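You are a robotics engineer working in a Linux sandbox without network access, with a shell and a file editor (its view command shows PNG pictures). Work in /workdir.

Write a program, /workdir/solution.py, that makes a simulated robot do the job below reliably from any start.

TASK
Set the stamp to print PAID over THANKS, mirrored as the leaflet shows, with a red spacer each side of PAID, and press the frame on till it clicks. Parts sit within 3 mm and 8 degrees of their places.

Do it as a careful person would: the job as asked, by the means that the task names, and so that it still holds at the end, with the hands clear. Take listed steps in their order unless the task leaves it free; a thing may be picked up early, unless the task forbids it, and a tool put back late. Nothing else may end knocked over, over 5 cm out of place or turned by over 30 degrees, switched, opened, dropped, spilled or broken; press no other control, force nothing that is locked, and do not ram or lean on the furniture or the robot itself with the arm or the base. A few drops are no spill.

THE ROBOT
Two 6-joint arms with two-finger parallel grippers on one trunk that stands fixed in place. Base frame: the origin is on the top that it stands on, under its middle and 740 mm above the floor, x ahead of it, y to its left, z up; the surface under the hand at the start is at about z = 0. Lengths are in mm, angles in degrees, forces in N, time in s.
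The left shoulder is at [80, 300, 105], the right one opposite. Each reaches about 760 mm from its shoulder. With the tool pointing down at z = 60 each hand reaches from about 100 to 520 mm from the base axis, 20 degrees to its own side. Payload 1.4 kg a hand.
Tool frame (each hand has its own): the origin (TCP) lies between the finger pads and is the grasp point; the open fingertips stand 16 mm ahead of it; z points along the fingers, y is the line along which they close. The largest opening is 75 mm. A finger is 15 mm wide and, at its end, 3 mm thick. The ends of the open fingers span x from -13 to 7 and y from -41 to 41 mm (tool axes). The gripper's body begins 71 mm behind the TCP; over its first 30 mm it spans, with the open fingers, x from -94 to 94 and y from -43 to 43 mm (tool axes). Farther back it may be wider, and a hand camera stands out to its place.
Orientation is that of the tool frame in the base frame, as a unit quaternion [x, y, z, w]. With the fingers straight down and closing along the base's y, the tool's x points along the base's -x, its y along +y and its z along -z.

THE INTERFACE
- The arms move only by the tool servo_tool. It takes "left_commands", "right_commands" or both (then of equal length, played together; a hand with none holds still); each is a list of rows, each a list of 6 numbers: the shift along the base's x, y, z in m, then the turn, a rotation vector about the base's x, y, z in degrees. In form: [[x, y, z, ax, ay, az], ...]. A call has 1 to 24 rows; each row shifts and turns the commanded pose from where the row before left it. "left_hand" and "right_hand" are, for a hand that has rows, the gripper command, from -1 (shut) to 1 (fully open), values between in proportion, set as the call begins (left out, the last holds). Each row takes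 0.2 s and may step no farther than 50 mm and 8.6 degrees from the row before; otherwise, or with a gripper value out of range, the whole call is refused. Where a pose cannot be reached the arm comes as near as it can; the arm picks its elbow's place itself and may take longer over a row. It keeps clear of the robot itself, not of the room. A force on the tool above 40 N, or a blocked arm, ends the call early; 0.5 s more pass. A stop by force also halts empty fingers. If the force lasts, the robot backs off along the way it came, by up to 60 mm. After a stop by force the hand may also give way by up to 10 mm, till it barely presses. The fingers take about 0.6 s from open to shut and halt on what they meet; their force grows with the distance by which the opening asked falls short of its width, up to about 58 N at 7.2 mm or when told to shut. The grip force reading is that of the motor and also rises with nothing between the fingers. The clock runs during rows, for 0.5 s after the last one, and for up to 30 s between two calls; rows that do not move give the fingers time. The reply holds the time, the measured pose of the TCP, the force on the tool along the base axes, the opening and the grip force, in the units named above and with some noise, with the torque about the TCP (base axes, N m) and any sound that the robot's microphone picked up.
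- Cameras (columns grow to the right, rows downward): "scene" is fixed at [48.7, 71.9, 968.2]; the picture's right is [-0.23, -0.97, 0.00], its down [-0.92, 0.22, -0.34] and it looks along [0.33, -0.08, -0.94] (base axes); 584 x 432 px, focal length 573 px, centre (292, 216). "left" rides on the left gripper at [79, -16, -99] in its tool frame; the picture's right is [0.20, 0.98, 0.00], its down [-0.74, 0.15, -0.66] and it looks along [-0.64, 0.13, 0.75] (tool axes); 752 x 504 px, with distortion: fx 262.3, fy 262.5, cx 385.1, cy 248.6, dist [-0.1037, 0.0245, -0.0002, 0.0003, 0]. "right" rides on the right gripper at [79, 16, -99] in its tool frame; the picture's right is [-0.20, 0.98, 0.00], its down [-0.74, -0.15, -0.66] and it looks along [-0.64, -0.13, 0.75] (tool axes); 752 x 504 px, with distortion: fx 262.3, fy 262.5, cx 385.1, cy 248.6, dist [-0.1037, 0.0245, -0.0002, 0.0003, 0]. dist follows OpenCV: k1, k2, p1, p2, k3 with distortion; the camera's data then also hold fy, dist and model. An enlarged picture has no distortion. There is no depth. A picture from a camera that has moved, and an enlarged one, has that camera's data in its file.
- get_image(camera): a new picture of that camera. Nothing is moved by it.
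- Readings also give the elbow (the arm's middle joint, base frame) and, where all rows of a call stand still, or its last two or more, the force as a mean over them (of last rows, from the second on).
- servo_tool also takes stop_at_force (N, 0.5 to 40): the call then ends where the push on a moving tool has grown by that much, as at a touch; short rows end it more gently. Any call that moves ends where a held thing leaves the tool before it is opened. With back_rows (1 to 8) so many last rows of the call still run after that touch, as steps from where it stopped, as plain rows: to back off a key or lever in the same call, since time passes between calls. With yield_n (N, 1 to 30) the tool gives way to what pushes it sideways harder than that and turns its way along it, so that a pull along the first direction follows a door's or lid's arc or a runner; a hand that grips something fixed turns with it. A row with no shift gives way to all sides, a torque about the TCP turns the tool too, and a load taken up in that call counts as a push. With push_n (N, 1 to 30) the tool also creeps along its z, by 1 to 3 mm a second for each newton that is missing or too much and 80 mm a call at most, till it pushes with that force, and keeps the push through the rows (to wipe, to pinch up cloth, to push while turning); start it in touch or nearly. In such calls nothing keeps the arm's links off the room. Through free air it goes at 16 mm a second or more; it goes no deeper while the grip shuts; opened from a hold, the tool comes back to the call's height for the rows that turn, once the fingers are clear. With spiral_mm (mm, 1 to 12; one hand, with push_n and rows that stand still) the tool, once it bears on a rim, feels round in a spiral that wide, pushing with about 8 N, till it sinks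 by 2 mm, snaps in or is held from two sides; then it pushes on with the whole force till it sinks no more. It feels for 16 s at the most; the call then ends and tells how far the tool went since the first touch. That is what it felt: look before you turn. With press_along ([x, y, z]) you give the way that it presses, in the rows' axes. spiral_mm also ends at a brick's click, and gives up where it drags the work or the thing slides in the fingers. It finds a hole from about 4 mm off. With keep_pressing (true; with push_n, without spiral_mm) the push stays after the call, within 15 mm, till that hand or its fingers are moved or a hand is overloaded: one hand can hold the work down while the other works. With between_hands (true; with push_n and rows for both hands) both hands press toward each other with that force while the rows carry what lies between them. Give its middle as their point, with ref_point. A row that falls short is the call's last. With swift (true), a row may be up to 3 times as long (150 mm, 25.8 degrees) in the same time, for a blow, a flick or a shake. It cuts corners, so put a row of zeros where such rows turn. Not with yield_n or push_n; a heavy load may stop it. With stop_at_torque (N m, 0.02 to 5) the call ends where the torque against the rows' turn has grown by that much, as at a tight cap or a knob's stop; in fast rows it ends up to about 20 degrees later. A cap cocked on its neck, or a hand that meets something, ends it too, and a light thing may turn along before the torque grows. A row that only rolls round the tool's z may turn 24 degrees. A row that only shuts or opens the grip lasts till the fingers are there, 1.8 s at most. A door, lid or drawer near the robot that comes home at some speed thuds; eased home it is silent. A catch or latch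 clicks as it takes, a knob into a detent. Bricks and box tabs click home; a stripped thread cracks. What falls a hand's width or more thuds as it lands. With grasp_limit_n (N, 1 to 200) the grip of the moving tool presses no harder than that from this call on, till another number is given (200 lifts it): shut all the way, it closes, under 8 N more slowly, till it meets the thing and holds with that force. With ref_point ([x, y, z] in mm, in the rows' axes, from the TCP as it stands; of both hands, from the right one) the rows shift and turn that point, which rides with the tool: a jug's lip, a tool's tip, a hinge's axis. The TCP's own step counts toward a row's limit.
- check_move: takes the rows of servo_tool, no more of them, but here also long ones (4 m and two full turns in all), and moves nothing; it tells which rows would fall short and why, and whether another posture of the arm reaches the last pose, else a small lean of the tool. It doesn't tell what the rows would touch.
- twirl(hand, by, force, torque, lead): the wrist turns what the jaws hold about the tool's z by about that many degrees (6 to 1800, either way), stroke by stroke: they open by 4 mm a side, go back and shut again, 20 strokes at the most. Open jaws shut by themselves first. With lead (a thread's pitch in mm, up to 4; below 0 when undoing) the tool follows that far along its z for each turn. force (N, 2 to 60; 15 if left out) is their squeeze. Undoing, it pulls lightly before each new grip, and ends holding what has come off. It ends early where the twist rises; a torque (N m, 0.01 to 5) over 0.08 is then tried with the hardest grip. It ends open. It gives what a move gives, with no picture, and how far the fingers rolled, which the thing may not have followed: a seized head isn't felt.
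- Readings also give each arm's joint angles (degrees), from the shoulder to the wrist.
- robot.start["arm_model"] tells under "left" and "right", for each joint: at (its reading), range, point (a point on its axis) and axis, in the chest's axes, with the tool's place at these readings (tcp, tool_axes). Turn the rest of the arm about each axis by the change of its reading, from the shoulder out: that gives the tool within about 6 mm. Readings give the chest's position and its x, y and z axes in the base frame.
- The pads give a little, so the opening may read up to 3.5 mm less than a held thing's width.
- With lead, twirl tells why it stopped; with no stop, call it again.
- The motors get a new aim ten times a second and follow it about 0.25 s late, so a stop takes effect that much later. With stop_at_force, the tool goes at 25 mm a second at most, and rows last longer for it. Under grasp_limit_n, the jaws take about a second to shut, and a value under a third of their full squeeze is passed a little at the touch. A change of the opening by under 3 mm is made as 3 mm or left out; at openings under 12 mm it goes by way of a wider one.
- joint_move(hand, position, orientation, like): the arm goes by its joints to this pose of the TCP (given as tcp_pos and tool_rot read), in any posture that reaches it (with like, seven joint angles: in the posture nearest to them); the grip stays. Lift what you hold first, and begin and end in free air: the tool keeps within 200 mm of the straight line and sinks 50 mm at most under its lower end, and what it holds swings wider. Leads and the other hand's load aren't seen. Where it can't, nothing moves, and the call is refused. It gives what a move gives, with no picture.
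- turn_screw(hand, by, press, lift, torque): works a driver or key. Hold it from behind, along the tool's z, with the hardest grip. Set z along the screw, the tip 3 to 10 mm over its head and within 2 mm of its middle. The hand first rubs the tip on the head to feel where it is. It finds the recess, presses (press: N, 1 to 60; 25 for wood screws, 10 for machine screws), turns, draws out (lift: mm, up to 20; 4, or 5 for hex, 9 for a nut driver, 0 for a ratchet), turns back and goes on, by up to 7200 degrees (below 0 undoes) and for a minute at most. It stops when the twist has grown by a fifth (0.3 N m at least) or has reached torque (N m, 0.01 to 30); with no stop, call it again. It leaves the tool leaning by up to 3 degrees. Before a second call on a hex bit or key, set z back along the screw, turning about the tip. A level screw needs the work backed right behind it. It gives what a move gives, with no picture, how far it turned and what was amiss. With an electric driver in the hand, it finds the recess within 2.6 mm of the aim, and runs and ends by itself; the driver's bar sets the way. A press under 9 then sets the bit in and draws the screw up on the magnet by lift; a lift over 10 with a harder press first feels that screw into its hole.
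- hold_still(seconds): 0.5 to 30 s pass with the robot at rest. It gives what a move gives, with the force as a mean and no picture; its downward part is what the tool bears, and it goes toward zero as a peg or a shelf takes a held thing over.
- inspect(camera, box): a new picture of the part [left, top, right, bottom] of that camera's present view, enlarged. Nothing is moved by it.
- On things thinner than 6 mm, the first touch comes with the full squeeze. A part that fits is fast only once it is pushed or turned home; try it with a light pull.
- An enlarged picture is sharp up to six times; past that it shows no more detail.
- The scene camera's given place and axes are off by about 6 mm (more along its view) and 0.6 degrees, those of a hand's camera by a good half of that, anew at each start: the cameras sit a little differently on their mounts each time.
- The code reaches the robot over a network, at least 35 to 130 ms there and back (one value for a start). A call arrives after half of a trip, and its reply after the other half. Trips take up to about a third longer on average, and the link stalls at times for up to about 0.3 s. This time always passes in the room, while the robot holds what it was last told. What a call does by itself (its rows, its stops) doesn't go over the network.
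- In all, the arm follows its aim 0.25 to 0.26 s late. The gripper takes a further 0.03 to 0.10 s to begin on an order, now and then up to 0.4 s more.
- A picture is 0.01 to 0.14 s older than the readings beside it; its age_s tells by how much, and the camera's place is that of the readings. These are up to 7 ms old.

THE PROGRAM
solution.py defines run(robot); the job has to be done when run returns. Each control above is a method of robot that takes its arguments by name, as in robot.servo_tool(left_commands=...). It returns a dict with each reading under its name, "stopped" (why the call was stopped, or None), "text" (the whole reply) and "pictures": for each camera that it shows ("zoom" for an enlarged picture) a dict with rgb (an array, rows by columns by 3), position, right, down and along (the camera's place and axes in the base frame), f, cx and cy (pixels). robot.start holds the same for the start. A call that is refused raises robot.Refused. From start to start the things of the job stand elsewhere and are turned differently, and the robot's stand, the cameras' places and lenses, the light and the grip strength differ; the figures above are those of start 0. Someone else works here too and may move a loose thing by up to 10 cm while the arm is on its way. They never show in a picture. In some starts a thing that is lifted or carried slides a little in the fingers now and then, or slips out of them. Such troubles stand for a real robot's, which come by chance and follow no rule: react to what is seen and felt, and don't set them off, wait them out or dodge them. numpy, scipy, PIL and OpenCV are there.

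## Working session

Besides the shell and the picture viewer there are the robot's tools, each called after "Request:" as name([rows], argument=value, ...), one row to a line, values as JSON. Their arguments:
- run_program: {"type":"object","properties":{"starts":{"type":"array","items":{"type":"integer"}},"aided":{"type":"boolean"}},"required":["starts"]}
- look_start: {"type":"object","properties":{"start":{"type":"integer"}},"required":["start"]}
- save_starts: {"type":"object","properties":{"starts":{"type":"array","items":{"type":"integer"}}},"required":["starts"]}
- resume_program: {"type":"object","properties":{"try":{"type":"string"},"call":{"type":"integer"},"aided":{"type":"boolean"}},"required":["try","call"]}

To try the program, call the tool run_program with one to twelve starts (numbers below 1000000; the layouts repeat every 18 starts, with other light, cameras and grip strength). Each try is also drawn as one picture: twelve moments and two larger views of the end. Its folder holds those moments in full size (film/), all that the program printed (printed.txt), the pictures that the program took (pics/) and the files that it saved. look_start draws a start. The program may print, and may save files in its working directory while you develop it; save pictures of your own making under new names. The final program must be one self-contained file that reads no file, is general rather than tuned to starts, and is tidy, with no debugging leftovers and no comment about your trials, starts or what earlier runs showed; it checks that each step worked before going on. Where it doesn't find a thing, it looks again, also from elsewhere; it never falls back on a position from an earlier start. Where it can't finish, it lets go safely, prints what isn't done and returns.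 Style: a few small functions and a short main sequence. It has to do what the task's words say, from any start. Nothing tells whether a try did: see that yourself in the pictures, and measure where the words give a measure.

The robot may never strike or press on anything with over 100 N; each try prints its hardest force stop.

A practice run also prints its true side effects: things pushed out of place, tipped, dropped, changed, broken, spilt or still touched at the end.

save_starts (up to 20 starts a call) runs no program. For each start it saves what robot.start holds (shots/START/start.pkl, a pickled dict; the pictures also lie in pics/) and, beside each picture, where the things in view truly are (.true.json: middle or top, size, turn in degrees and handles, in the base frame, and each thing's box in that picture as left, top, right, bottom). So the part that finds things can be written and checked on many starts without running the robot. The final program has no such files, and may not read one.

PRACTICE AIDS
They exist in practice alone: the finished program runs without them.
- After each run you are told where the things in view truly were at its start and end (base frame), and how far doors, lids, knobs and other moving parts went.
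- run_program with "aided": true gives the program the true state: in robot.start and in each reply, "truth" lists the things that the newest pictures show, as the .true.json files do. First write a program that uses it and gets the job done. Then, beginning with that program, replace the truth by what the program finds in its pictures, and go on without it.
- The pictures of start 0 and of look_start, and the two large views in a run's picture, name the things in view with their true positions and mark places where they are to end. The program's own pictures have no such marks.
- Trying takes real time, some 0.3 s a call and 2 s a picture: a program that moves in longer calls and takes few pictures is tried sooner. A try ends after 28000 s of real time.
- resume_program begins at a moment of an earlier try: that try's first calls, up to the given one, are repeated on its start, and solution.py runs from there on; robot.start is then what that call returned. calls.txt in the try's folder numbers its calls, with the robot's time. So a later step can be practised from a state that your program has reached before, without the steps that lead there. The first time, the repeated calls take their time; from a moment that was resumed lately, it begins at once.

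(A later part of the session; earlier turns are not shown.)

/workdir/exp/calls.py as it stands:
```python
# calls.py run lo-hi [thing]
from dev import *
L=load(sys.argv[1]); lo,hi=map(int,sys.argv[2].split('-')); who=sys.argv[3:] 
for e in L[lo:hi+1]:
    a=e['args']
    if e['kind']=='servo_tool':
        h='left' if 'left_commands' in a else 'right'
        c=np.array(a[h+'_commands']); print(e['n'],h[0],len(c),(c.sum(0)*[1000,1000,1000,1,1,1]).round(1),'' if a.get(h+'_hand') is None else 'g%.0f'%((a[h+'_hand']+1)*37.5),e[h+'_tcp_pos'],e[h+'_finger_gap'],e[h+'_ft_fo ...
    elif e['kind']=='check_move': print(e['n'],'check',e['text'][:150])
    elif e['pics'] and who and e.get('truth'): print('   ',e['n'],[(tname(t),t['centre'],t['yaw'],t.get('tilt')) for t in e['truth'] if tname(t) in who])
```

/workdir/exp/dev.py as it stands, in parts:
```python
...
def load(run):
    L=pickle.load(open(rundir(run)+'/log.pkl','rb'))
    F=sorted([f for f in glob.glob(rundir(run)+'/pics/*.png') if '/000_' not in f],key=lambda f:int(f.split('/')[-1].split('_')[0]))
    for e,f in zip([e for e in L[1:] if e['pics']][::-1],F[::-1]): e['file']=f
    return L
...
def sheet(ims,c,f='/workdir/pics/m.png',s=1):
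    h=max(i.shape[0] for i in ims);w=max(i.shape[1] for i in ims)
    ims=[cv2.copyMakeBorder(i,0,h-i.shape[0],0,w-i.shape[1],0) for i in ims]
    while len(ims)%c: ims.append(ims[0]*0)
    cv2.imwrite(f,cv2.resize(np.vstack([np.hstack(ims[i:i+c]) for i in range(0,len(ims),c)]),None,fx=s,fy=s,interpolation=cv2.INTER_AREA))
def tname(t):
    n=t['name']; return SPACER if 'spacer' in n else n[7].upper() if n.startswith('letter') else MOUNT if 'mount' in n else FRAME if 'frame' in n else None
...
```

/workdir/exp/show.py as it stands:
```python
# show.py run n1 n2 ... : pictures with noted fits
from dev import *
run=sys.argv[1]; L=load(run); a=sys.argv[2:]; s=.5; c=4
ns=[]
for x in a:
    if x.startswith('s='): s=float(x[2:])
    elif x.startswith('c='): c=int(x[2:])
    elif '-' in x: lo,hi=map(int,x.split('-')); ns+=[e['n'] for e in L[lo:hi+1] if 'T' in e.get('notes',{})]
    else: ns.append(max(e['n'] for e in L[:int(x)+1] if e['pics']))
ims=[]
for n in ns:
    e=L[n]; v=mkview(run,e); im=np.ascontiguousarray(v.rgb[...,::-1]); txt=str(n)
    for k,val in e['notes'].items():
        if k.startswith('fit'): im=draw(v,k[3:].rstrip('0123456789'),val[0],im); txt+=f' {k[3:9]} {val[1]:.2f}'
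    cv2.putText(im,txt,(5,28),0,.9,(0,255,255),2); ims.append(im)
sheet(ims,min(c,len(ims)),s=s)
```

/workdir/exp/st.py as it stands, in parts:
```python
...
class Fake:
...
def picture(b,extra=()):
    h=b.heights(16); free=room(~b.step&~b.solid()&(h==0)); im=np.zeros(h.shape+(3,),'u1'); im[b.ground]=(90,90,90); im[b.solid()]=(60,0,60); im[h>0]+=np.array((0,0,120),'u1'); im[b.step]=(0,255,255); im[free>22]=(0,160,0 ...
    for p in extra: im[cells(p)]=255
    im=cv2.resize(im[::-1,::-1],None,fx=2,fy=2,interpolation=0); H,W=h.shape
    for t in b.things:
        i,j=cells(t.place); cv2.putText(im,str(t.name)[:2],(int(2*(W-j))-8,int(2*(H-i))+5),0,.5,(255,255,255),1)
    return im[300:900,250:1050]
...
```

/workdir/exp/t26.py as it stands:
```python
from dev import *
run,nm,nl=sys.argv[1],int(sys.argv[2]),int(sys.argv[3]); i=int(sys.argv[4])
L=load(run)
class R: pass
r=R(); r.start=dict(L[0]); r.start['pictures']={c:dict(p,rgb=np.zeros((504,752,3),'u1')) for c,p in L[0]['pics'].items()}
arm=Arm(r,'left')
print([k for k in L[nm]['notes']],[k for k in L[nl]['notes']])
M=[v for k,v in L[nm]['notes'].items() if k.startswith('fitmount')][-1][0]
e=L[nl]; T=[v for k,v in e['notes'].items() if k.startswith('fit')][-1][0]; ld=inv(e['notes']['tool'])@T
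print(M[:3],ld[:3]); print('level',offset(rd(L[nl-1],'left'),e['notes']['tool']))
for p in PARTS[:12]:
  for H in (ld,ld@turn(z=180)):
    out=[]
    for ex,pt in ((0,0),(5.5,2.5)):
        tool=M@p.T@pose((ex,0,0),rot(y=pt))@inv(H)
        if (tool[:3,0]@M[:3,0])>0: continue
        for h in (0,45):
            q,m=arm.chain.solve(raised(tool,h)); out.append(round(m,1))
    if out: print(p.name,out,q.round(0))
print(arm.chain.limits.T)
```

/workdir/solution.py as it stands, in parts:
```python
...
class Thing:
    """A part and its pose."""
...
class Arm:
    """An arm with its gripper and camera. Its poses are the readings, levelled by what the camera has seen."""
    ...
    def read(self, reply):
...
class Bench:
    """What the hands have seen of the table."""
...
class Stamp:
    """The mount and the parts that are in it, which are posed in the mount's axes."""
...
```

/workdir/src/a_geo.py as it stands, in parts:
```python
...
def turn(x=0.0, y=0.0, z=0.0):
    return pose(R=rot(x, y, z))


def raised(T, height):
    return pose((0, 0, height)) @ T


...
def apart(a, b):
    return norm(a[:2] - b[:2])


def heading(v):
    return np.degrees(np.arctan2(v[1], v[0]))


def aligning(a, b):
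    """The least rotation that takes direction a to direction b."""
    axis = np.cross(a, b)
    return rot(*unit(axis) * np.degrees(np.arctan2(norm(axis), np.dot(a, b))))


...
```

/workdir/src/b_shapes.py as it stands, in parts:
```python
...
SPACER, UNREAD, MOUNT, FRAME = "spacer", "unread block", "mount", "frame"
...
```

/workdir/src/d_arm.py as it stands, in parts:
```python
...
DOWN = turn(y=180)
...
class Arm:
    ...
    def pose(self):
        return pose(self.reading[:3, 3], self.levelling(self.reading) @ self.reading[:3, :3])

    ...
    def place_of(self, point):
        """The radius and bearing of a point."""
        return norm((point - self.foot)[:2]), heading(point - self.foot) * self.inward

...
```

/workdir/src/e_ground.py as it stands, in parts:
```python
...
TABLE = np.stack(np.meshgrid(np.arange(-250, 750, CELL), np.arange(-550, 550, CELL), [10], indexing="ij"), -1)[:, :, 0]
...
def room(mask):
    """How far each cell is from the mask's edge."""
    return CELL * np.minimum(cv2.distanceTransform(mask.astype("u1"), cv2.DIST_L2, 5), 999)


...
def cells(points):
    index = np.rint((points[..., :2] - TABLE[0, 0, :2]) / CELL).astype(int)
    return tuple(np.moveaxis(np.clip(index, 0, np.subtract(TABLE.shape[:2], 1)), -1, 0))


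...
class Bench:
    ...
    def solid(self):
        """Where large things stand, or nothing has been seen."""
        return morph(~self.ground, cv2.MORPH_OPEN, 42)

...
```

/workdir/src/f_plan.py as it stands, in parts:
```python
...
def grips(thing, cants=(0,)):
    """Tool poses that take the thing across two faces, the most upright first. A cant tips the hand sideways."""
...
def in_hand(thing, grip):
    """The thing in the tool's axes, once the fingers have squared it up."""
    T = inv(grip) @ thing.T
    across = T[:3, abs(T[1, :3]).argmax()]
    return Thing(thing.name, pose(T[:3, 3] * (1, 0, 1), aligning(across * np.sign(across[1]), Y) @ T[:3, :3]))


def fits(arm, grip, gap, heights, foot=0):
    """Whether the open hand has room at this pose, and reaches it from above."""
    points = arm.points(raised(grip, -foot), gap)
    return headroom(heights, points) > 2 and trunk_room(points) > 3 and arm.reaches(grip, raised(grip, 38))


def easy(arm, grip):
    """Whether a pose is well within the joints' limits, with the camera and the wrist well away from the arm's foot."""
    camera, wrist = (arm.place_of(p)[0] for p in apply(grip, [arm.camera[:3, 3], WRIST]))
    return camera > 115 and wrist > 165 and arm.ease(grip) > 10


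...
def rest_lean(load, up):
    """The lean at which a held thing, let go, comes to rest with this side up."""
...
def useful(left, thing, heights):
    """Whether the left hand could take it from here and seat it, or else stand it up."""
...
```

```bash
cd /workdir/exp && sed -i "s/; print('level',offset(rd(L\[nl-1\],'left'),e\['notes'\]\['tool'\]))/; print('level',offset(rd([x for x in L[:nl] if 'left_tcp_pos' in x][-1],'left'),e['notes']['tool']))/" t26.py && python t26.py 24:39 292 293 1; python t26.py 24:39 1400 1401 7 | tail -16
```

```text
['T', 'screens', 'tool', 'arm', 'fitmount4'] ['T', 'screens', 'tool', 'arm', 'fitD4']
[[  0.97   0.23  -0.02 332.35]
 [ -0.23   0.97   0.01  28.95]
 [  0.02  -0.01   1.    36.42]] [[-1.    0.    0.    3.18]
 [ 0.    1.    0.03  0.18]
 [-0.    0.03 -1.   15.65]]
level [ 0.11  0.25  0.16  0.11 -3.08  0.03]
spacer [np.float64(23.0), np.float64(13.2), np.float64(19.6), np.float64(9.8)] [42. 29. 75. 78. 90. 28.]
D [np.float64(21.3), np.float64(11.4), np.float64(17.6), np.float64(7.7)] [41. 32. 70. 80. 90. 27.]
I [np.float64(19.7), np.float64(9.7), np.float64(15.8), np.float64(5.7)] [40. 35. 64. 82. 90. 27.]
A [np.float64(17.9), np.float64(7.8), np.float64(13.7), np.float64(3.3)] [39. 39. 58. 85. 90. 26.]
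P [np.float64(15.9), np.float64(5.4), np.float64(11.3), np.float64(0.3)] [38. 43. 51. 88. 90. 25.]
spacer [np.float64(13.9), np.float64(2.9), np.float64(8.8), np.float64(-3.1)] [38. 48. 43. 91. 90. 24.]
S [np.float64(20.7), np.float64(10.8), np.float64(17.2), np.float64(7.2)] [46. 33. 68. 81. 90. 32.]
K [np.float64(19.1), np.float64(9.1), np.float64(15.4), np.float64(5.2)] [45. 36. 63. 83. 90. 31.]
N [np.float64(17.4), np.float64(7.2), np.float64(13.3), np.float64(2.8)] [44. 40. 57. 85. 90. 30.]
A [np.float64(15.4), np.float64(4.8), np.float64(10.9), np.float64(-0.2)] [43. 44. 50. 88. 90. 29.]
H [np.float64(13.1), np.float64(2.0), np.float64(8.1), np.float64(-4.1)] [42. 49. 41. 92. 90. 28.]
T [np.float64(10.3), np.float64(-1.8), np.float64(4.6), np.float64(-10.7)] [41. 56. 27. 99. 90. 28.]
[[-148.  -88.   35.  -88.    2. -118.]
 [ 173.  118.  175.   88.  178.  118.]]
 [-0.01  0.   -1.   13.92]]
level [ 0.14  0.41  0.3   0.42 -3.47  0.01]
spacer [np.float64(20.8), np.float64(11.0), np.float64(17.4), np.float64(7.6)] [41. 30. 73. 80. 88. 27.]
D [np.float64(19.1), np.float64(9.2), np.float64(15.4), np.float64(5.5)] [40. 34. 68. 82. 88. 26.]
I [np.float64(17.5), np.float64(7.5), np.float64(13.6), np.float64(3.4)] [39. 37. 62. 85. 88. 26.]
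A [np.float64(15.7), np.float64(5.5), np.float64(11.4), np.float64(1.0)] [38. 41. 56. 87. 88. 25.]
P [np.float64(13.6), np.float64(3.1), np.float64(8.9), np.float64(-2.2)] [38. 45. 48. 90. 88. 24.]
spacer [np.float64(11.5), np.float64(0.5), np.float64(6.3), np.float64(-5.9)] [37. 51. 40. 94. 88. 23.]
S [np.float64(18.7), np.float64(8.8), np.float64(15.2), np.float64(5.2)] [45. 34. 67. 83. 87. 31.]
K [np.float64(17.1), np.float64(7.1), np.float64(13.3), np.float64(3.1)] [44. 38. 61. 85. 87. 30.]
N [np.float64(15.3), np.float64(5.1), np.float64(11.2), np.float64(0.7)] [43. 41. 55. 87. 88. 29.]
A [np.float64(13.3), np.float64(2.7), np.float64(8.8), np.float64(-2.4)] [42. 46. 48. 90. 88. 28.]
H [np.float64(10.9), np.float64(-0.3), np.float64(5.8), np.float64(-6.7)] [41. 51. 38. 95. 88. 28.]
T [np.float64(8.1), np.float64(-4.3), np.float64(2.1), np.float64(-15.5)] [ 40.  61.  19. 104.  88.  27.]
[[-148.  -88.   35.  -88.    2. -118.]
 [ 173.  118.  175.   88.  178.  118.]]
```

```bash
cd /workdir && python - <<'E'
import glob,json,re
import numpy as np
for s in range(18):
    fs=glob.glob(f'shots/{s}/pics/*scene*.true.json')
    if not fs: print(s,'none'); continue
    t=json.load(open(fs[0])); t=t if isinstance(t,list) else t.get('things',t)
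    d={x['name']:x for x in t}
    m=[x for x in t if 'mount' in x['name']]; f=[x for x in t if 'frame' in x['name']]
    def p(x):
        if not x: return None
        c=x[0].get('centre') or x[0].get('middle') or x[0].get('top'); return np.round(c[:2]).astype(int).tolist(), round(np.hypot(c[0]-60,c[1]-300)), round(np.hypot(c[0]-60,c[1]+300)), x[0].get('yaw')
    print(s,p(m),p(f))
E
grep -h -i -E "mount" runs/02[0-4]_start*/printed.txt | head -5; ls runs/024_start39
```

```text
0 ([336, 84], 350, 473, -28.0) ([454, -128], 582, 430, 1.0)
1 ([294, 54], 340, 424, 47.0) ([498, -290], 735, 438, 120.0)
2 ([293, 79], 321, 445, 55.0) ([506, -166], 645, 466, 175.0)
3 ([329, 18], 390, 417, 166.0) ([485, -200], 656, 437, -90.0)
4 ([350, 191], 310, 570, 86.0) ([485, -100], 584, 470, -90.0)
5 ([199, 235], 153, 553, -32.0) ([327, -14], 412, 391, 92.0)
6 ([261, 198], 225, 537, -49.0) ([491, -127], 607, 464, 93.0)
7 ([267, 72], 308, 426, 92.0) ([485, -150], 619, 451, -90.0)
8 ([327, 133], 315, 509, -54.0) ([485, -100], 584, 470, -90.0)
9 ([285, 198], 247, 546, 58.0) ([435, -50], 513, 451, -90.0)
10 ([285, 102], 300, 461, 32.0) ([435, -150], 586, 404, -90.0)
11 ([296, 164], 272, 521, 154.0) ([485, -150], 619, 451, -90.0)
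12 ([268, 209], 227, 550, -77.0) ([515, -169], 653, 473, 154.0)
13 ([311, 120], 309, 489, 174.0) ([500, -179], 650, 456, 11.0)
14 ([208, 153], 209, 477, 149.0) ([408, -71], 509, 417, -67.0)
15 ([346, 146], 325, 530, -14.0) ([509, -154], 639, 472, -127.0)
16 ([352, 128], 339, 518, 49.0) ([510, -127], 620, 482, 134.0)
17 ([348, 37], 390, 443, 5.0) ([513, -224], 693, 459, 65.0)
calls.txt
dbg.txt
film
film.png
log.pkl
pics
printed.txt
solution.py
```

```bash
cd /workdir/exp && cat > t27.py <<'E'
from dev import *
for d in sorted(glob.glob('/workdir/runs/0[12]*')):
    try: L=pickle.load(open(d+'/log.pkl','rb'))
    except Exception as e: continue
    last={}; out=[]
    for e in L:
        for t in e.get('truth') or []:
            n=tname(t)
            if n in (MOUNT,):
                c=np.array(t.get('centre') or t.get('top'))
                if n in last and apart(c,last[n])>8: out.append((e['n'],n,last[n][:2].round(),c[:2].round()))
                last[n]=c
    if out: print(d.split('/')[-1],len(L),out)
E
python t27.py
```

```text
023_start23 1509 [(103, 'mount', array([199., 235.]), array([217., 183.]))]
```

```bash
cd /workdir && grep -n -E "SETBACK|take .* frame|load frame" runs/024_start32/dbg.txt | cut -c1-200; cd exp; python calls.py 24:32 1360-1395 frame| cut -c1-250
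```

```text
134:666 SETBACK the S is not in the fingers
168:770 SETBACK the unread block is not where it was
263:1117 SETBACK the H is not in the fingers
339:1367 take right frame 405.4 -73.2  13.6 | 1.0
341:1383 load frame   4.1  -0.3  16.9 |   1.2  -0.9  -0.2  -0.2   0.2   0.3 | 0.9 56.7 
342:1389 load frame   4.1  -0.2  16.8 |  -0.2   0.1   0.1  -0.0  -0.0   0.1 | 0.92 56.7 
343:1389 SETBACK no room for the frame
356:1399 load frame   4.1  -0.3  16.9 |  -0.2  -0.0  -0.4  -0.0  -0.0  -0.1 | 0.95 56.7 
357:1399 SETBACK no room for the frame
370:1407 load frame   4.1  -0.3  16.9 |  -0.0  -0.1  -0.1  -0.0  -0.0  -0.0 | 0.94 56.7 
371:1407 SETBACK no room for the frame
384:1415 load frame   4.0  -0.3  16.9 |  -0.0  -0.1   0.0  -0.0  -0.0  -0.0 | 0.95 56.7 
385:1415 SETBACK no room for the frame
398:1423 load frame   4.1  -0.3  16.9 |   0.0   0.0  -0.0  -0.0   0.0  -0.0 | 0.94 56.7 
399:1423 SETBACK no room for the frame
412:1431 load frame   4.1  -0.3  16.9 |   0.0  -0.0   0.1  -0.0  -0.0  -0.0 | 0.94 56.7 
413:1431 SETBACK no room for the frame
426:1439 load frame   4.1  -0.3  16.9 |  -0.0  -0.1  -0.1  -0.0   0.0  -0.0 | 0.95 56.7 
427:1439 SETBACK no room for the frame
440:1447 load frame   4.0  -0.3  16.9 |   0.0   0.0   0.1  -0.0  -0.0  -0.0 | 0.95 56.7 
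441:1447 SETBACK no room for the frame
454:1455 load frame   4.1  -0.3  16.9 |   0.0   0.0  -0.0   0.0   0.0  -0.0 | 0.94 56.7 
455:1455 SETBACK no room for the frame
468:1463 load frame   4.0  -0.3  16.9 |   0.0  -0.1   0.1  -0.0  -0.0  -0.0 | 0.94 56.7 
469:1463 SETBACK no room for the frame
482:1471 load frame   4.1  -0.3  16.9 |  -0.1  -0.0  -0.1  -0.0   0.0  -0.0 | 0.94 56.7 
483:1471 SETBACK no room for the frame
484:1473 SETBACK no room for the frame
485:1476 SETBACK the frame is not in the fingers
    1360 [('frame', [408.0, -72.0, 13.0], -67.0, 0)]
1361 check every row is in reach
1362 l 13 [ 21.7 219.9  17.9  -0.9   0.2  45.6] g75 [264.3, 357.0, 124.0] 75.0 [0.7, -0.3, 0.3]  
1363 check every row is in reach
1364 r 18 [138.4 309.9 -19.1  -1.6   0.9 -41.5] g75 [401.3, -45.0, 111.4] 75.0 [-1.0, -1.2, -0.5]  
    1365 [('frame', [408.0, -72.0, 13.0], -67.0, 0)]
    1366 [('frame', [408.0, -72.0, 13.0], -67.0, 0)]
    1367 [('frame', [408.0, -72.0, 13.0], -67.0, 0)]
1368 r 5 [0. 0. 0. 0. 0. 0.] g70 [401.4, -45.2, 109.5] 69.9 [0.5, 0.3, 0.4]  
1369 check every row is in reach
1370 check every row is in reach
1371 r 24 [-94.8 -97.8  26.2   4.6  -0.5 151.6] g70 [306.8, -142.7, 136.2] 69.9 [1.5, 1.5, 1.3]  
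1372 r 13 [101.7  64.  -68.1  34.2  14.7  16.9] g70 [406.1, -78.6, 70.3] 69.9 [-0.3, 0.2, 0.1]  
    1373 [('frame', [408.0, -72.0, 13.0], -67.0, 0)]
1374 r 2 [  6.3  -0.7 -17.    0.5  -0.   -0.2]  [413.7, -79.1, 55.2] 69.9 [-0.3, 0.3, 1.2]  
    1375 [('frame', [408.0, -72.0, 13.0], -67.0, 0)]
1376 r 2 [ -1.3  -0.2 -19.2   0.1  -0.1  -0.3]  [412.1, -79.5, 33.6] 69.9 [0.3, 0.8, 0.2]  
    1377 [('frame', [408.0, -72.0, 13.0], -67.0, 0)]
1378 r 1 [ 0.1  0.4 -4.7 -0.1  0.1 -0. ]  [413.4, -78.6, 30.8] 69.9 [0.0, 0.0, -0.4]  
1379 r 1 [-1.4  0.8 -1.5 -0.2  0.3 -0.2]  [412.1, -77.7, 29.3] 69.9 [1.8, -0.7, 0.0]  
1380 r 5 [0. 0. 0. 0. 0. 0.] g0 [411.6, -77.9, 28.8] 56.7 [0.8, -0.5, 1.4]  
1381 r 3 [ 0.  0. 55. -0.  0.  0.]  [410.7, -78.1, 75.4] 56.7 [-2.4, -1.5, -0.8]  
1382 r 1 [ 0.   0.   8.4 -0.   0.   0. ]  [410.7, -78.1, 85.4] 56.7 [-0.4, 0.0, -1.8]  
    1383 [('frame', [408.0, -72.0, 68.0], -67.0, 1)]
1384 check every row is in reach
1385 check every row is in reach
1386 r 21 [-245.1  124.    24.6  -47.    -1.5  -47.1]  [167.6, 46.1, 112.6] 56.7 [-0.7, -0.4, 0.0]  
    1387 [('frame', [165.0, 49.0, 92.0], -123.0, 37)]
    1388 [('frame', [165.0, 49.0, 92.0], -123.0, 37)]
    1389 [('frame', [165.0, 49.0, 92.0], -123.0, 37)]
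1390 check every row is in reach
1391 r 20 [  95.2 -400.3   12.6   -0.6    0.1  -72.9]  [261.9, -353.4, 126.5] 56.7 [0.2, 0.2, -0.5]  
1392 check every row is in reach
1393 l 13 [ -35.2 -217.8  -14.2   -0.9    0.2  -58.5] g75 [226.8, 140.6, 110.9] 75.0 [-0.7, -0.6, -0.6]  
    1394 [('frame', [258.0, -354.0, 109.0], 165.0, 37)]
    1395 [('frame', [258.0, -354.0, 109.0], 165.0, 37)]
```

```bash
cd /workdir/exp && cat st.py; python show.py 24:32 1365 1387 s=.9 c=2; cp /workdir/pics/m.png /workdir/pics/m1.png; ls ../runs/024_start32/film
```

```text
from dev import *
class Fake:
    def __init__(s,start): s.start=start
    def check_move(s,**k): return {'text':'ok'}
def restore(run,i=0):
    L=load(run); st=[e['notes']['state'] for e in L if 'state' in e.get('notes',{})][i]
    start=pickle.load(open(f'/workdir/shots/{int(run.split(":")[1])%18}/start.pkl','rb')); r=Fake(start)
    arms={n:Arm(r,n) for n in ('left','right')}
    for n,(tilts,j,rdg,gap) in st['arms'].items(): a=arms[n]; a.tilts,a.joints,a.reading,a.gap=tilts,j,rdg,gap
    b=Bench(); b.things=[Thing(n,T) for n,T in st['things']]; sh=TABLE.shape[:2]
    b.ground=np.unpackbits(st['ground'])[:sh[0]*sh[1]].reshape(sh)>0; b.step=np.unpackbits(st['step'])[:sh[0]*sh[1]].reshape(sh)>0
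    return b,arms,st
def picture(b,extra=()):
    h=b.heights(16); free=room(~b.step&~b.solid()&(h==0)); im=np.zeros(h.shape+(3,),'u1'); im[b.ground]=(90,90,90); im[b.solid()]=(60,0,60); im[h>0]+=np.array((0,0,120),'u1'); im[b.step]=(0,255,255); im[free>22]=(0,160,0)
    for p in extra: im[cells(p)]=255
    im=cv2.resize(im[::-1,::-1],None,fx=2,fy=2,interpolation=0); H,W=h.shape
    for t in b.things:
        i,j=cells(t.place); cv2.putText(im,str(t.name)[:2],(int(2*(W-j))-8,int(2*(H-i))+5),0,.5,(255,255,255),1)
    return im[300:900,250:1050]
if __name__=='__main__':
    b,arms,st=restore(sys.argv[1]); thing=b.things[st['thing']]; arm=arms[st['arm']]; left=arms['left']
    heights=b.heights(3,thing)
    op=[g for g in grips(thing) if fits(arm,g,28,heights,thing.foot)]; print(len(op))
    for g in op[:3]: print(len(list(staging(b,arm,left,in_hand(thing,g),[Z],st['slot'],thing))))
    cv2.imwrite('/workdir/pics/m.png',picture(b))
00_0s.png
01_50s.png
02_99s.png
03_156s.png
04_249s.png
05_384s.png
06_537s.png
07_698s.png
08_858s.png
09_1059s.png
10_1304s.png
11_1570s.png
```

View /workdir/pics/m1.png

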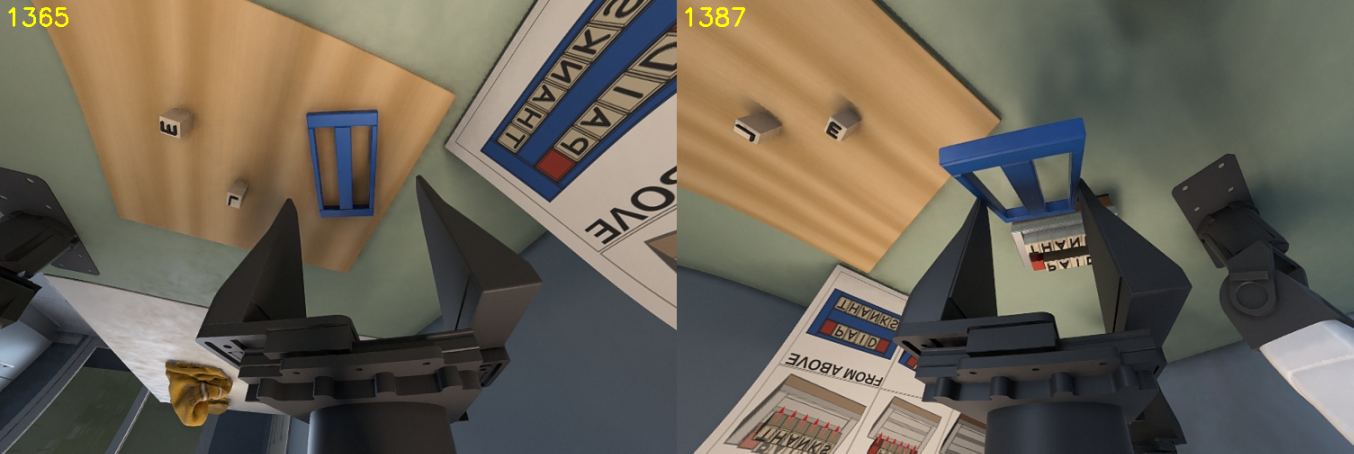

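View /workdir/runs/024_start32/film.png

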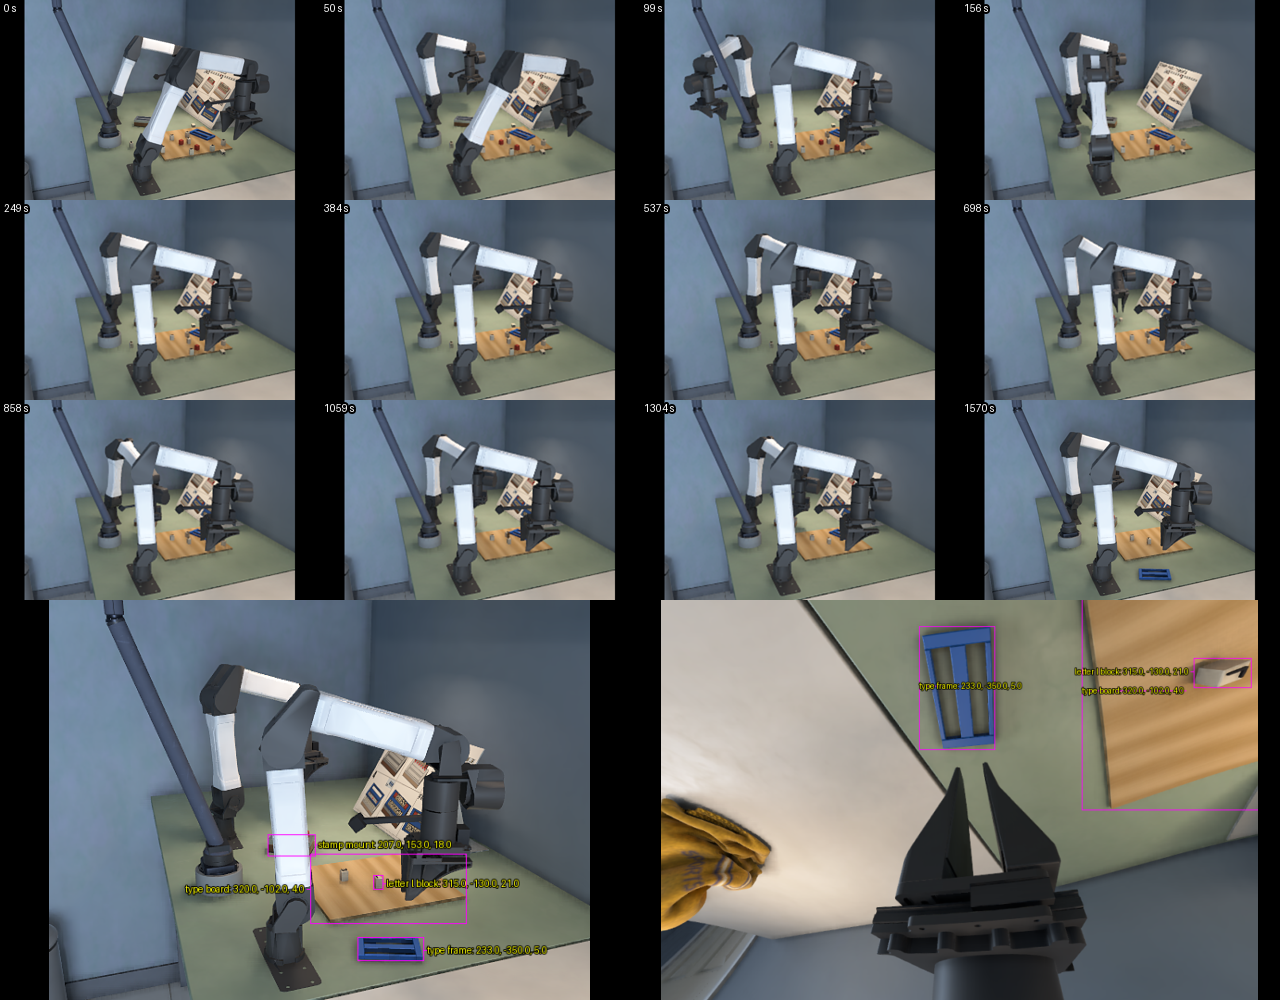

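```bash
cd /workdir/exp && cat > replay.py <<'E'
# replay.py run n1 [n2 ...]: replays the run's own program on its log and pickles the state before these calls
import sys,glob,pickle,os,cv2,numpy as np,inspect
a,_,b=sys.argv[1].partition(':'); d=glob.glob(f'/workdir/runs/{int(a):03d}_start{b}')[0]; stops=sorted(map(int,sys.argv[2:]))
L=pickle.load(open(d+'/log.pkl','rb'))
F=sorted([f for f in glob.glob(d+'/pics/*.png') if '/000_' not in f],key=lambda f:int(f.split('/')[-1].split('_')[0]))
for e,f in zip([e for e in L[1:] if e['pics']][::-1],F[::-1]): e['file']=f
src=open(d+'/solution.py').read().split('# ---- development harness')[0]
G={}; exec(compile(src,'sol','exec'),G); G['debug']=lambda *a:None; G['fitted']=lambda *a:''
def rgb(f): return np.ascontiguousarray(cv2.imread(f)[...,::-1])
class Done(BaseException): pass
def dump(n):
    fr=inspect.currentframe()
    while fr and fr.f_code.co_name!='run': fr=fr.f_back
    bench,arms,stamp=(fr.f_locals[k] for k in ('bench','arms','stamp'))
    st=dict(things=[(t.name,t.T) for t in bench.things],ground=bench.ground,step=bench.step,steep=bench.steep,tried=bench.tried,mount=stamp.mount.T,parts=[(p.name,p.T) for p in stamp.parts],
      arms={a.name:dict(tilts=a.tilts,joints=a.joints,reading=a.reading,gap=a.gap,camera=a.camera,missed=a.missed,load=a.load and (a.load.name,a.load.T)) for a in arms})
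    os.makedirs('/workdir/states',exist_ok=True); pickle.dump(st,open(f'/workdir/states/{int(a)}_{b}_{n}.pkl','wb')); print('dumped',n)
class Robot:
    class Refused(Exception): pass
    def __init__(s):
        s.n=0; s.start=dict(L[0],pictures={c:dict(p,rgb=rgb(d+f'/pics/000_{c}.png')) for c,p in L[0]['pics'].items()})
    def __getattr__(s,name):
        def f(**kw):
            s.n+=1; e=L[s.n]; assert e['kind']==name,(s.n,name,e['kind'])
            if s.n in stops: dump(s.n)
            if s.n>=stops[-1]: raise Done
            return dict(e,pictures={c:dict(p,rgb=rgb(e['file'])) for c,p in e['pics'].items()})
        return f
try: G['run'](Robot())
except Done: pass
E
cat >> st.py <<'E'
E
python - <<'E'
s=open('/workdir/exp/st.py').read()
s=s[:s.index("if __name__")]+'''
def state(tag):
    st=pickle.load(open(f'/workdir/states/{tag}.pkl','rb')); n=int(tag.split('_')[1])
    r=Fake(pickle.load(open(f'/workdir/shots/{n%18}/start.pkl','rb'))); arms={k:Arm(r,k) for k in ('left','right')}
    for k,v in st['arms'].items():
        arms[k].__dict__.update(v); arms[k].load=v['load'] and Thing(*v['load'])
    b=Bench(); b.things=[Thing(n,T) for n,T in st['things']]; b.ground,b.step,b.steep,b.tried=st['ground'],st['step'],st['steep'],st['tried']
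    s=Stamp(b,arms['left']); s.mount.T=st['mount']; s.parts=[Thing(*p) for p in st['parts']]
    return b,arms,s
'''
open('/workdir/exp/st.py','w').write(s)
E
tail -3 ../runs/024_start32/printed.txt; (time python replay.py 24:32 1368 1384 1390) > /tmp/r1.txt 2>&1 & (time python replay.py 24:39 268 283 1373 1391) > /tmp/r2.txt 2>&1; wait; cat /tmp/r1.txt /tmp/r2.txt
```

```text
Not done: no room for the frame. Still to go in: frame.
calls 1477 cpu 366
dumped 1368
dumped 1384
dumped 1390

real	5m6.833s
user	4m47.870s
sys	0m5.645s
dumped 268
dumped 283
dumped 1373
dumped 1391

real	5m21.203s
user	5m18.824s
sys	0m7.820s
```

```bash
cd /workdir/exp && cat > t28.py <<'E'
from st import *
ims=[]
for tag in ('24_32_1368','24_32_1390'):
    b,arms,s=state(tag); ims.append(picture(b)[150:,:]); print([(t.name,t.place.round()) for t in b.things])
sheet(ims,2)
E
python t28.py
```

```text
[('L', array([ 306., -140.,   20.])), ('E', array([252., -85.,  21.])), ('mount', array([207., 160.,  36.])), ('frame', array([405., -73.,  14.])), (None, array([588.,  63.,  16.]))]
[('L', array([ 306., -140.,   20.])), ('mount', array([207., 160.,  36.])), (None, array([588.,  63.,  16.])), ('E', array([264., -77.,  22.]))]
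```

View /workdir/pics/m.png

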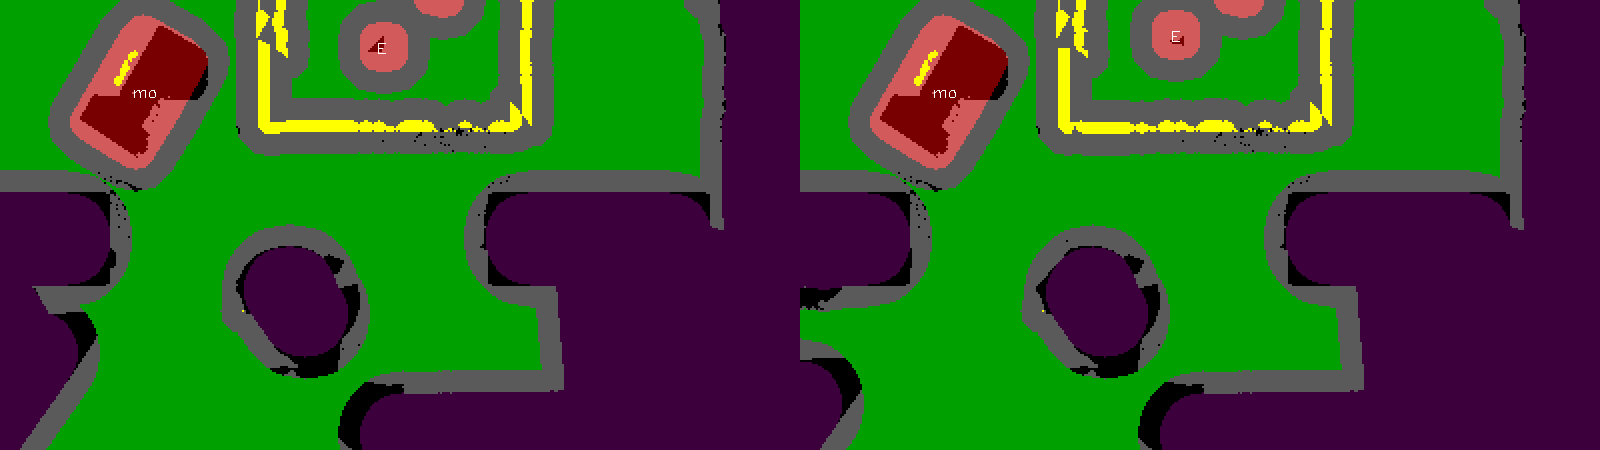

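```bash
cd /workdir/exp && cat > t29.py <<'E'
from st import *
from collections import Counter
b,arms,s=state('24_32_1390'); arm,left=arms['right'],arms['left']; load=arm.load
heights=b.heights(16); free=room(~b.step&~b.solid()&(heights==0))
spots=[p for p in TABLE[::5,::5].reshape(-1,3) if p[0]>90 and free[cells(p)]>22 and 215<left.place_of(p)[0]<450 and 170<arm.place_of(p)[0]<450]
print(len(spots)); lean,T=rest_lean(load,Z); print(lean)
C=Counter(); ok=[]
for spot,roll in product(spots,range(-90,91,15)):
    tool = pose(spot) @ turn(z=heading(spot - arm.foot) + roll) @ DOWN @ turn(y=lean) @ pose(-T[:3, 3])
    up = (tool @ T)[:3, abs((tool @ T)[2, :3]).argmax()]
    rest = Thing(load.name, pose(spot, aligning(up * np.sign(up[2]), Z) @ (tool @ T)[:3, :3]))
    tool, rest.T = raised(tool, -rest.foot), raised(rest.T, -rest.foot)
    if free[cells(rest.points)].min()<=8: C['free']+=1; continue
    f=fits(arm,tool,70,heights); u=useful(left,rest,heights)
    u2=any(in_hand(rest,g).T[2,2]<-.9 and easy(left,g) and fits(left,g,70,heights) for g in grips(rest))
    C[(f,u,u2)]+=1; ok.append((*spot[:2],roll,f,u,u2))
print(C); ok=np.array(ok,float); print(ok[ok[:,4]>0]); print(ok[(ok[:,3]>0)&(ok[:,5]>0)][:40])
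cv2.imwrite('/workdir/pics/m.png',cv2.resize(np.where(free>8,np.clip(free*4,0,255),0).astype('u1')[::-1,::-1],None,fx=2,fy=2,interpolation=0)[200:800,250:900])
E
python t29.py
```

```text
245
-36.08253281201313
Counter({'free': 2852, (np.True_, False, True): 225, (np.False_, False, True): 75, (np.False_, True, True): 17, (np.True_, True, True): 7, (np.False_, False, False): 5, (np.True_, False, False): 4})
[[ 100. -130.  -75.    1.    1.    1.]
 [ 100. -130.  -60.    1.    1.    1.]
 [ 100. -120.  -90.    1.    1.    1.]
 [ 100. -120.  -75.    1.    1.    1.]
 [ 100. -110.  -90.    0.    1.    1.]
 [ 100. -110.  -75.    1.    1.    1.]
 [ 100. -100.  -90.    0.    1.    1.]
 [ 100. -100.  -75.    1.    1.    1.]
 [ 100.  -90.  -90.    0.    1.    1.]
 [ 100.  -90.  -75.    0.    1.    1.]
 [ 100.  -90.  -60.    1.    1.    1.]
 [ 100.  -80.  -75.    0.    1.    1.]
 [ 100.  -70.  -75.    0.    1.    1.]
 [ 100.  -60.  -75.    0.    1.    1.]
 [ 100.  -50.  -60.    0.    1.    1.]
 [ 100.   70.  -90.    0.    1.    1.]
 [ 100.   80.  -90.    0.    1.    1.]
 [ 110.   80.  -45.    0.    1.    1.]
 [ 110.   90.   90.    0.    1.    1.]
 [ 120.   60.  -60.    0.    1.    1.]
 [ 120.   60.  -45.    0.    1.    1.]
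 [ 120.   90.   90.    0.    1.    1.]
 [ 130.   60.  -45.    0.    1.    1.]
 [ 140.   60.  -30.    0.    1.    1.]]
[[ 100. -130.  -75.    1.    1.    1.]
 [ 100. -130.  -60.    1.    1.    1.]
 [ 100. -130.  -15.    1.    0.    1.]
 [ 100. -130.    0.    1.    0.    1.]
 [ 100. -130.   45.    1.    0.    1.]
 [ 100. -120.  -90.    1.    1.    1.]
 [ 100. -120.  -75.    1.    1.    1.]
 [ 100. -120.  -30.    1.    0.    1.]
 [ 100. -120.  -15.    1.    0.    1.]
 [ 100. -120.    0.    1.    0.    1.]
 [ 100. -120.   15.    1.    0.    1.]
 [ 100. -120.   30.    1.    0.    1.]
 [ 100. -120.   45.    1.    0.    1.]
 [ 100. -120.   60.    1.    0.    1.]
 [ 100. -110.  -75.    1.    1.    1.]
 [ 100. -110.  -30.    1.    0.    1.]
 [ 100. -110.  -15.    1.    0.    1.]
 [ 100. -110.    0.    1.    0.    1.]
 [ 100. -110.   15.    1.    0.    1.]
 [ 100. -110.   30.    1.    0.    1.]
 [ 100. -110.   45.    1.    0.    1.]
 [ 100. -110.   90.    1.    0.    1.]
 [ 100. -100.  -75.    1.    1.    1.]
 [ 100. -100.  -30.    1.    0.    1.]
 [ 100. -100.  -15.    1.    0.    1.]
 [ 100. -100.    0.    1.    0.    1.]
 [ 100. -100.   15.    1.    0.    1.]
 [ 100. -100.   30.    1.    0.    1.]
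 [ 100. -100.   45.    1.    0.    1.]
 [ 100.  -90.  -60.    1.    1.    1.]
 [ 100.  -90.  -45.    1.    0.    1.]
 [ 100.  -90.  -30.    1.    0.    1.]
 [ 100.  -90.  -15.    1.    0.    1.]
 [ 100.  -90.    0.    1.    0.    1.]
 [ 100.  -90.   15.    1.    0.    1.]
 [ 100.  -90.   30.    1.    0.    1.]
 [ 100.  -80.  -30.    1.    0.    1.]
 [ 100.  -80.  -15.    1.    0.    1.]
 [ 100.  -80.    0.    1.    0.    1.]
 [ 100.  -80.   15.    1.    0.    1.]]
```

View /workdir/pics/m.png

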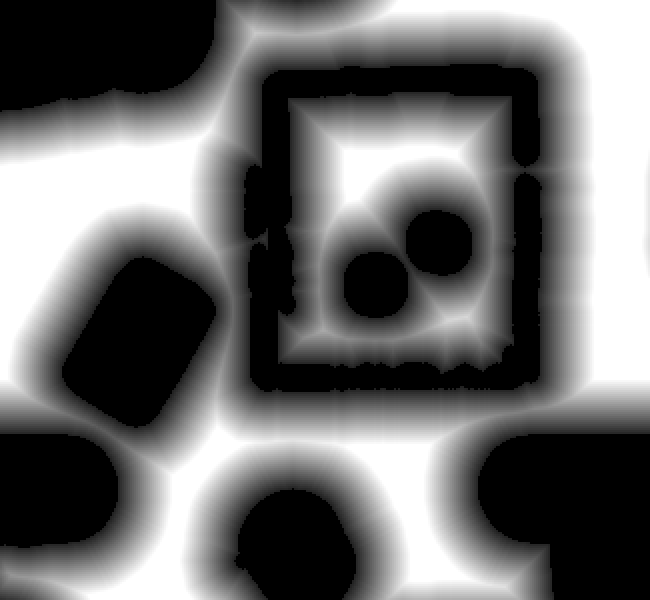

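```bash
cd /workdir && grep -n -B32 -A3 "did not enter" runs/024_start34/dbg.txt | cut -c1-150 | head -60; grep -h -B1 "did not get down" runs/024_start*/dbg.txt | cut -c1-150; grep -B14 -A22 "did not click" runs/024_start31/dbg.txt | grep -v find | cut -c1-150
```

```text
104-681   find D  -0.1   0.1 | 0.78 0.97
105-681   find I  -0.2  -0.2 | 0.69 0.96
106-681   find A   0.1   0.1 | 0.75 0.96
107-681   find P   0.4  -0.4 | 0.8 0.96
108-681   find spacer  -1.5  -0.6 | 0.63 0.0
109-686 take left spacer 357.2  38.7   7.7 | 0.0
110-698 grip   0.6  -0.0   0.9  -0.1   0.1   0.1 |
111-701 load spacer   1.8   0.0  11.9 |   0.4   1.4  -3.4   1.6  -0.7  -0.6 | 0.91 14.1 
112-707 load spacer   1.5   0.0  12.2 |   0.3  -0.0  -0.3   0.0  -0.6   0.0 | 0.91 14.1 
113-729 take left spacer 270.0 249.5   5.7 | 0.0
114-739 grip  -0.7  -0.7   0.3  -0.3   0.0   0.2 |
115-742 load spacer   3.4   0.1  15.3 |  -1.2   0.6  -0.4   0.0   0.2  -0.0 | 0.86 14.0 
116-749 load spacer   3.3   0.1  15.4 |   0.1   0.0   0.1   0.0   0.1  -0.0 | 0.88 14.0 
117-771 take left spacer 274.3 352.8   8.4 | 1.0
118-783 grip   0.7  -0.6   1.4  -0.3  -0.2   0.1 |
119-786 load spacer   3.0   0.1  17.5 |   0.0   0.5   0.3   0.0   0.2  -0.0 | 0.92 14.1 
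120-790 load spacer   2.9   0.1  17.6 |   0.6   0.5   0.0   0.0   0.3  -0.0 | 0.91 14.1 
121-793 align   0.8  -0.3   1.5  -0.3   0.1   0.0 |   0.7   0.3   0.6 |
122-795 align  -0.0   1.1  -0.5  -0.1   0.2   0.0 |   0.5   0.4   0.3 |
123-797 align  -0.7   1.0  -1.4  -0.0   0.3  -0.0 |  -0.4   1.0   0.4 |
124-799 align  -0.4  -0.6  -0.3   0.0  -0.1  -0.1 |  -3.3   0.7  -1.1 |
125-799 close   4.5  -0.6  13.2   0.0   2.4  -0.1 |  -3.3   0.7  -1.1 | 0
126-801 close   0.9  -2.0  12.4   0.2   2.3   0.1 |   0.3   0.7   0.1 | 2.4
127-801 sink   0.9  -2.0  12.4   0.2   2.3   0.1 |   0.3   0.7   0.1 | 1.5
128-803 sink   0.9  -2.0  12.3   0.2   2.3   0.1 |   1.9   0.1  -0.2 | 1.5
129-805 sink   0.9  -1.9  12.2   0.1   2.3   0.1 |   1.5  -0.2   0.1 | 1.5
130-807 sink   0.8  -1.7  12.2  -0.1   2.2   0.1 |   0.9  -0.2   0.6 | 1.5
131-809 sink   0.8  -1.5  12.1  -0.3   2.1   0.1 |   2.8  -0.7   0.5 | 1.5
132-811 sink   0.8  -0.5  12.2  -0.2   2.1   0.1 |   2.6  -1.4   0.3 | 1.5
133-813 sink   0.9   1.0   7.6  -0.2   2.0   0.2 |   2.9  -0.9   1.5 | 1.5
134-815 sink   0.8   1.0   7.6  -0.2   2.0   0.1 |   0.9   0.0  -0.7 | 1.5
135-817 sink   0.9   1.0   7.6  -0.2   2.0   0.1 |   0.4   0.4   1.2 | 1.5
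136:821 SETBACK the spacer did not enter the channel
137-830   find spacer  -0.7   0.2 | 0.8 1.0
138-830   find D  -0.2   0.0 | 0.84 0.97
139-830   find I   0.1  -0.5 | 0.77 0.98
140-830   find A  -1.1   0.5 | 0.46 0.75
141-830   find P   9.9   0.4 | 0.41 0.14
142-831 load spacer   2.8   0.2  17.7 |   0.1   0.0  -0.1   0.0   0.1  -0.0 | 0.91 14.1 
143-838 load spacer   2.8   0.2  17.8 |   0.1   0.0  -0.1   0.0  -0.1  -0.0 | 0.9 14.1 
144-932 things K[328, -212, 18] H[505, -214, 20] T[295, -224, 19] A[447, -24, 19] E[315, -77, 21] L[370, -119, 19] frame[515, -128, 12] N[419, -124, 1
145-932 SETBACK no P is in sight
146-939   find spacer  -0.5   0.1 | 0.83 1.0
147-939   find D  -0.3   0.1 | 0.8 0.96
148-939   find I   0.1  -0.4 | 0.75 0.97
149-939   find A   0.3   0.1 | 0.4 0.38
150-945 take right A 433.7 -34.4  18.7 | 1.0
151-955 grip   0.0  -0.6   0.0  -0.1   0.1   0.0 |
152-958 load A   5.6  -0.4  17.7 |   0.1   0.6   0.2  -0.0   0.2   0.0 | 0.88 14.1 
153-964 load A   5.5  -0.4  17.8 |  -0.0  -0.0  -0.1  -0.0  -0.1  -0.0 | 0.91 14.1 
154-989 take left A 145.3 -50.3  15.4 | 1.0
155-1001 grip  -0.7  -0.2   1.5  -0.0  -0.1   0.1 |
156-1004 load A   5.2   0.1  13.1 |  -0.9   0.0   1.8  -0.0   0.1  -0.0 | 0.91 14.0 
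157-1008 load A   5.5   0.0  12.6 |  -0.4   0.5   0.5  -0.0   0.0  -0.0 | 0.9 14.0 
158-1011 align  -0.0  -1.1   1.3  -0.0  -0.1  -0.2 |  -0.1  -0.8  -0.1 |
159-1013 align  -1.6  -0.5  10.4  -0.5   1.2   0.1 |   0.4  -0.4   4.3 |
160-1015 align  -1.9   0.3   0.8  -0.3   1.0   0.0 |  -0.3   0.3   7.4 |
161-1015 sink   2.7   0.3  14.4  -0.3   3.5   0.0 |  -0.3   0.3   7.4 | 2.6
162-1017 sink   2.7   0.2  14.5  -0.4   3.4  -0.0 |  -0.7  -1.0   6.6 | 2.6
163-1019 sink   2.7   0.2  14.5  -0.4   3.4  -0.0 |  -0.1   0.3   6.4 | 2.6
210 grip  -1.5   0.1 -24.6  -0.2  -0.1  -0.1 |
210 SETBACK the right hand did not get down to the D
--
531 grip   3.3  -0.0   4.5  -0.1   0.3  -0.3 |
531 SETBACK the left hand did not get down to the D
--
292 grip  -8.0  -0.8  -5.7   0.0  -1.6  -0.7 |
292 SETBACK the right hand did not get down to the unread block
--
205 grip   3.5   2.2 -14.5   0.1  -0.0  -0.2 |
205 SETBACK the right hand did not get down to the D
--
218 grip   5.6   0.0 -23.1  -0.0   0.3   0.1 |
218 SETBACK the right hand did not get down to the D
--
301 grip   4.9  -0.7  -7.4  -0.3   0.4  -0.4 |
301 SETBACK the left hand did not get down to the unread block
--
218 grip   5.8   1.8 -30.1   0.2  -0.2  -0.6 |
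218 SETBACK the left hand did not get down to the I
1559 align   1.2   0.3  -1.9   0.5   0.2   0.7 |   2.1  -0.4  -0.1 |
1561 align  -0.7  -0.7   0.7   0.1  -0.5   0.2 |  -0.3   1.1  -0.4 |
1563 align  -1.2  -0.9   0.4   0.2  -0.4  -0.2 |  -0.5   0.5  -1.4 |
1565 align  -0.4  -1.9   0.6  -0.3  -0.3  -0.4 |  -0.6   0.1   0.0 |
1567 align  -0.5  -0.2   0.6  -0.5   0.2  -0.3 |   1.4  -0.8   0.5 |
1567 cap  -1.4  -0.2  20.6  -0.5   0.2  -0.3 |   1.4  -0.8   0.5 |
1569 cap  -0.8  -0.2  17.5  -0.6   0.3  -0.3 |  -0.9   0.8   0.0 |
1571 cap  -0.1   0.1  14.1  -0.8   0.2  -0.3 |   0.3  -1.1   0.6 |
1573 cap  -0.2   0.0  12.1  -0.9   0.2  -0.3 |   0.6  -0.3   1.3 |
1575 cap   0.3   0.4   5.0  -0.6  -0.2  -0.1 |   0.5  -0.1   0.7 |
1576 press 8   0.8   0.3  -0.1  -0.8  -0.4  -0.1 |   0.3  -0.1   7.4 | 
1577 press 16   0.5   0.4  -1.1  -1.0  -1.0   0.0 |   0.7  -0.8  15.7 | 
1578 press 24   0.4   0.4  -2.0  -1.3  -1.4  -0.1 |   0.5  -0.5  22.6 | 
1579 press 30  -1.3   1.2  -4.3  -1.3  -1.4  -0.1 |  -1.1  -0.2  29.1 | 
1579 SETBACK the frame did not click
1586 load frame   3.6   0.2  11.6 |   0.0   0.2   0.5   0.1   1.3  -0.1 | 0.85 57.0 
1590 load frame   3.6   0.3  11.8 |   0.3   0.1  -0.3   0.1  -0.1  -0.1 | 0.83 57.0 
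1593 align   4.1   7.8   1.8  -0.4   0.1   0.3 |  -0.9   0.5  -0.3 |
1595 align   2.2   1.6   2.5  -0.4   0.6   0.1 |  -1.5   0.7  -0.4 |
1597 align   1.5  -0.7  -0.0  -0.1   0.3   0.1 |   2.4  -1.2   0.5 |
1599 align  -0.7   0.2  -0.9  -0.1   0.4   0.0 |   0.6  -0.5   0.5 |
1599 cap  -1.5   0.2  19.1  -0.1   0.4   0.0 |   0.6  -0.5   0.5 |
1601 cap  -0.6  -0.2  16.0  -0.4  -0.0   0.0 |   0.7   0.4   0.4 |
1603 cap  -0.7  -0.1  12.7  -0.3  -0.4  -0.0 |  -0.4   0.4   1.0 |
1605 cap  -1.2  -0.5   9.3   0.2  -0.0   0.2 |   0.5  -0.3   0.7 |
1607 cap  -0.2  -0.0   4.4  -0.3  -0.5   0.1 |  -0.4   1.1   0.3 |
1608 press 8  -0.6   0.3   1.4  -0.4  -0.5   0.2 |   0.8  -1.0   7.0 | 
1609 press 16  -0.9   0.6  -0.2  -0.6  -1.0   0.0 |   0.7  -0.4  15.9 | snap
1615 closed  -0.0  -0.0  -0.1   0.2  -0.1  -0.0 | 0.9245071052599256
```

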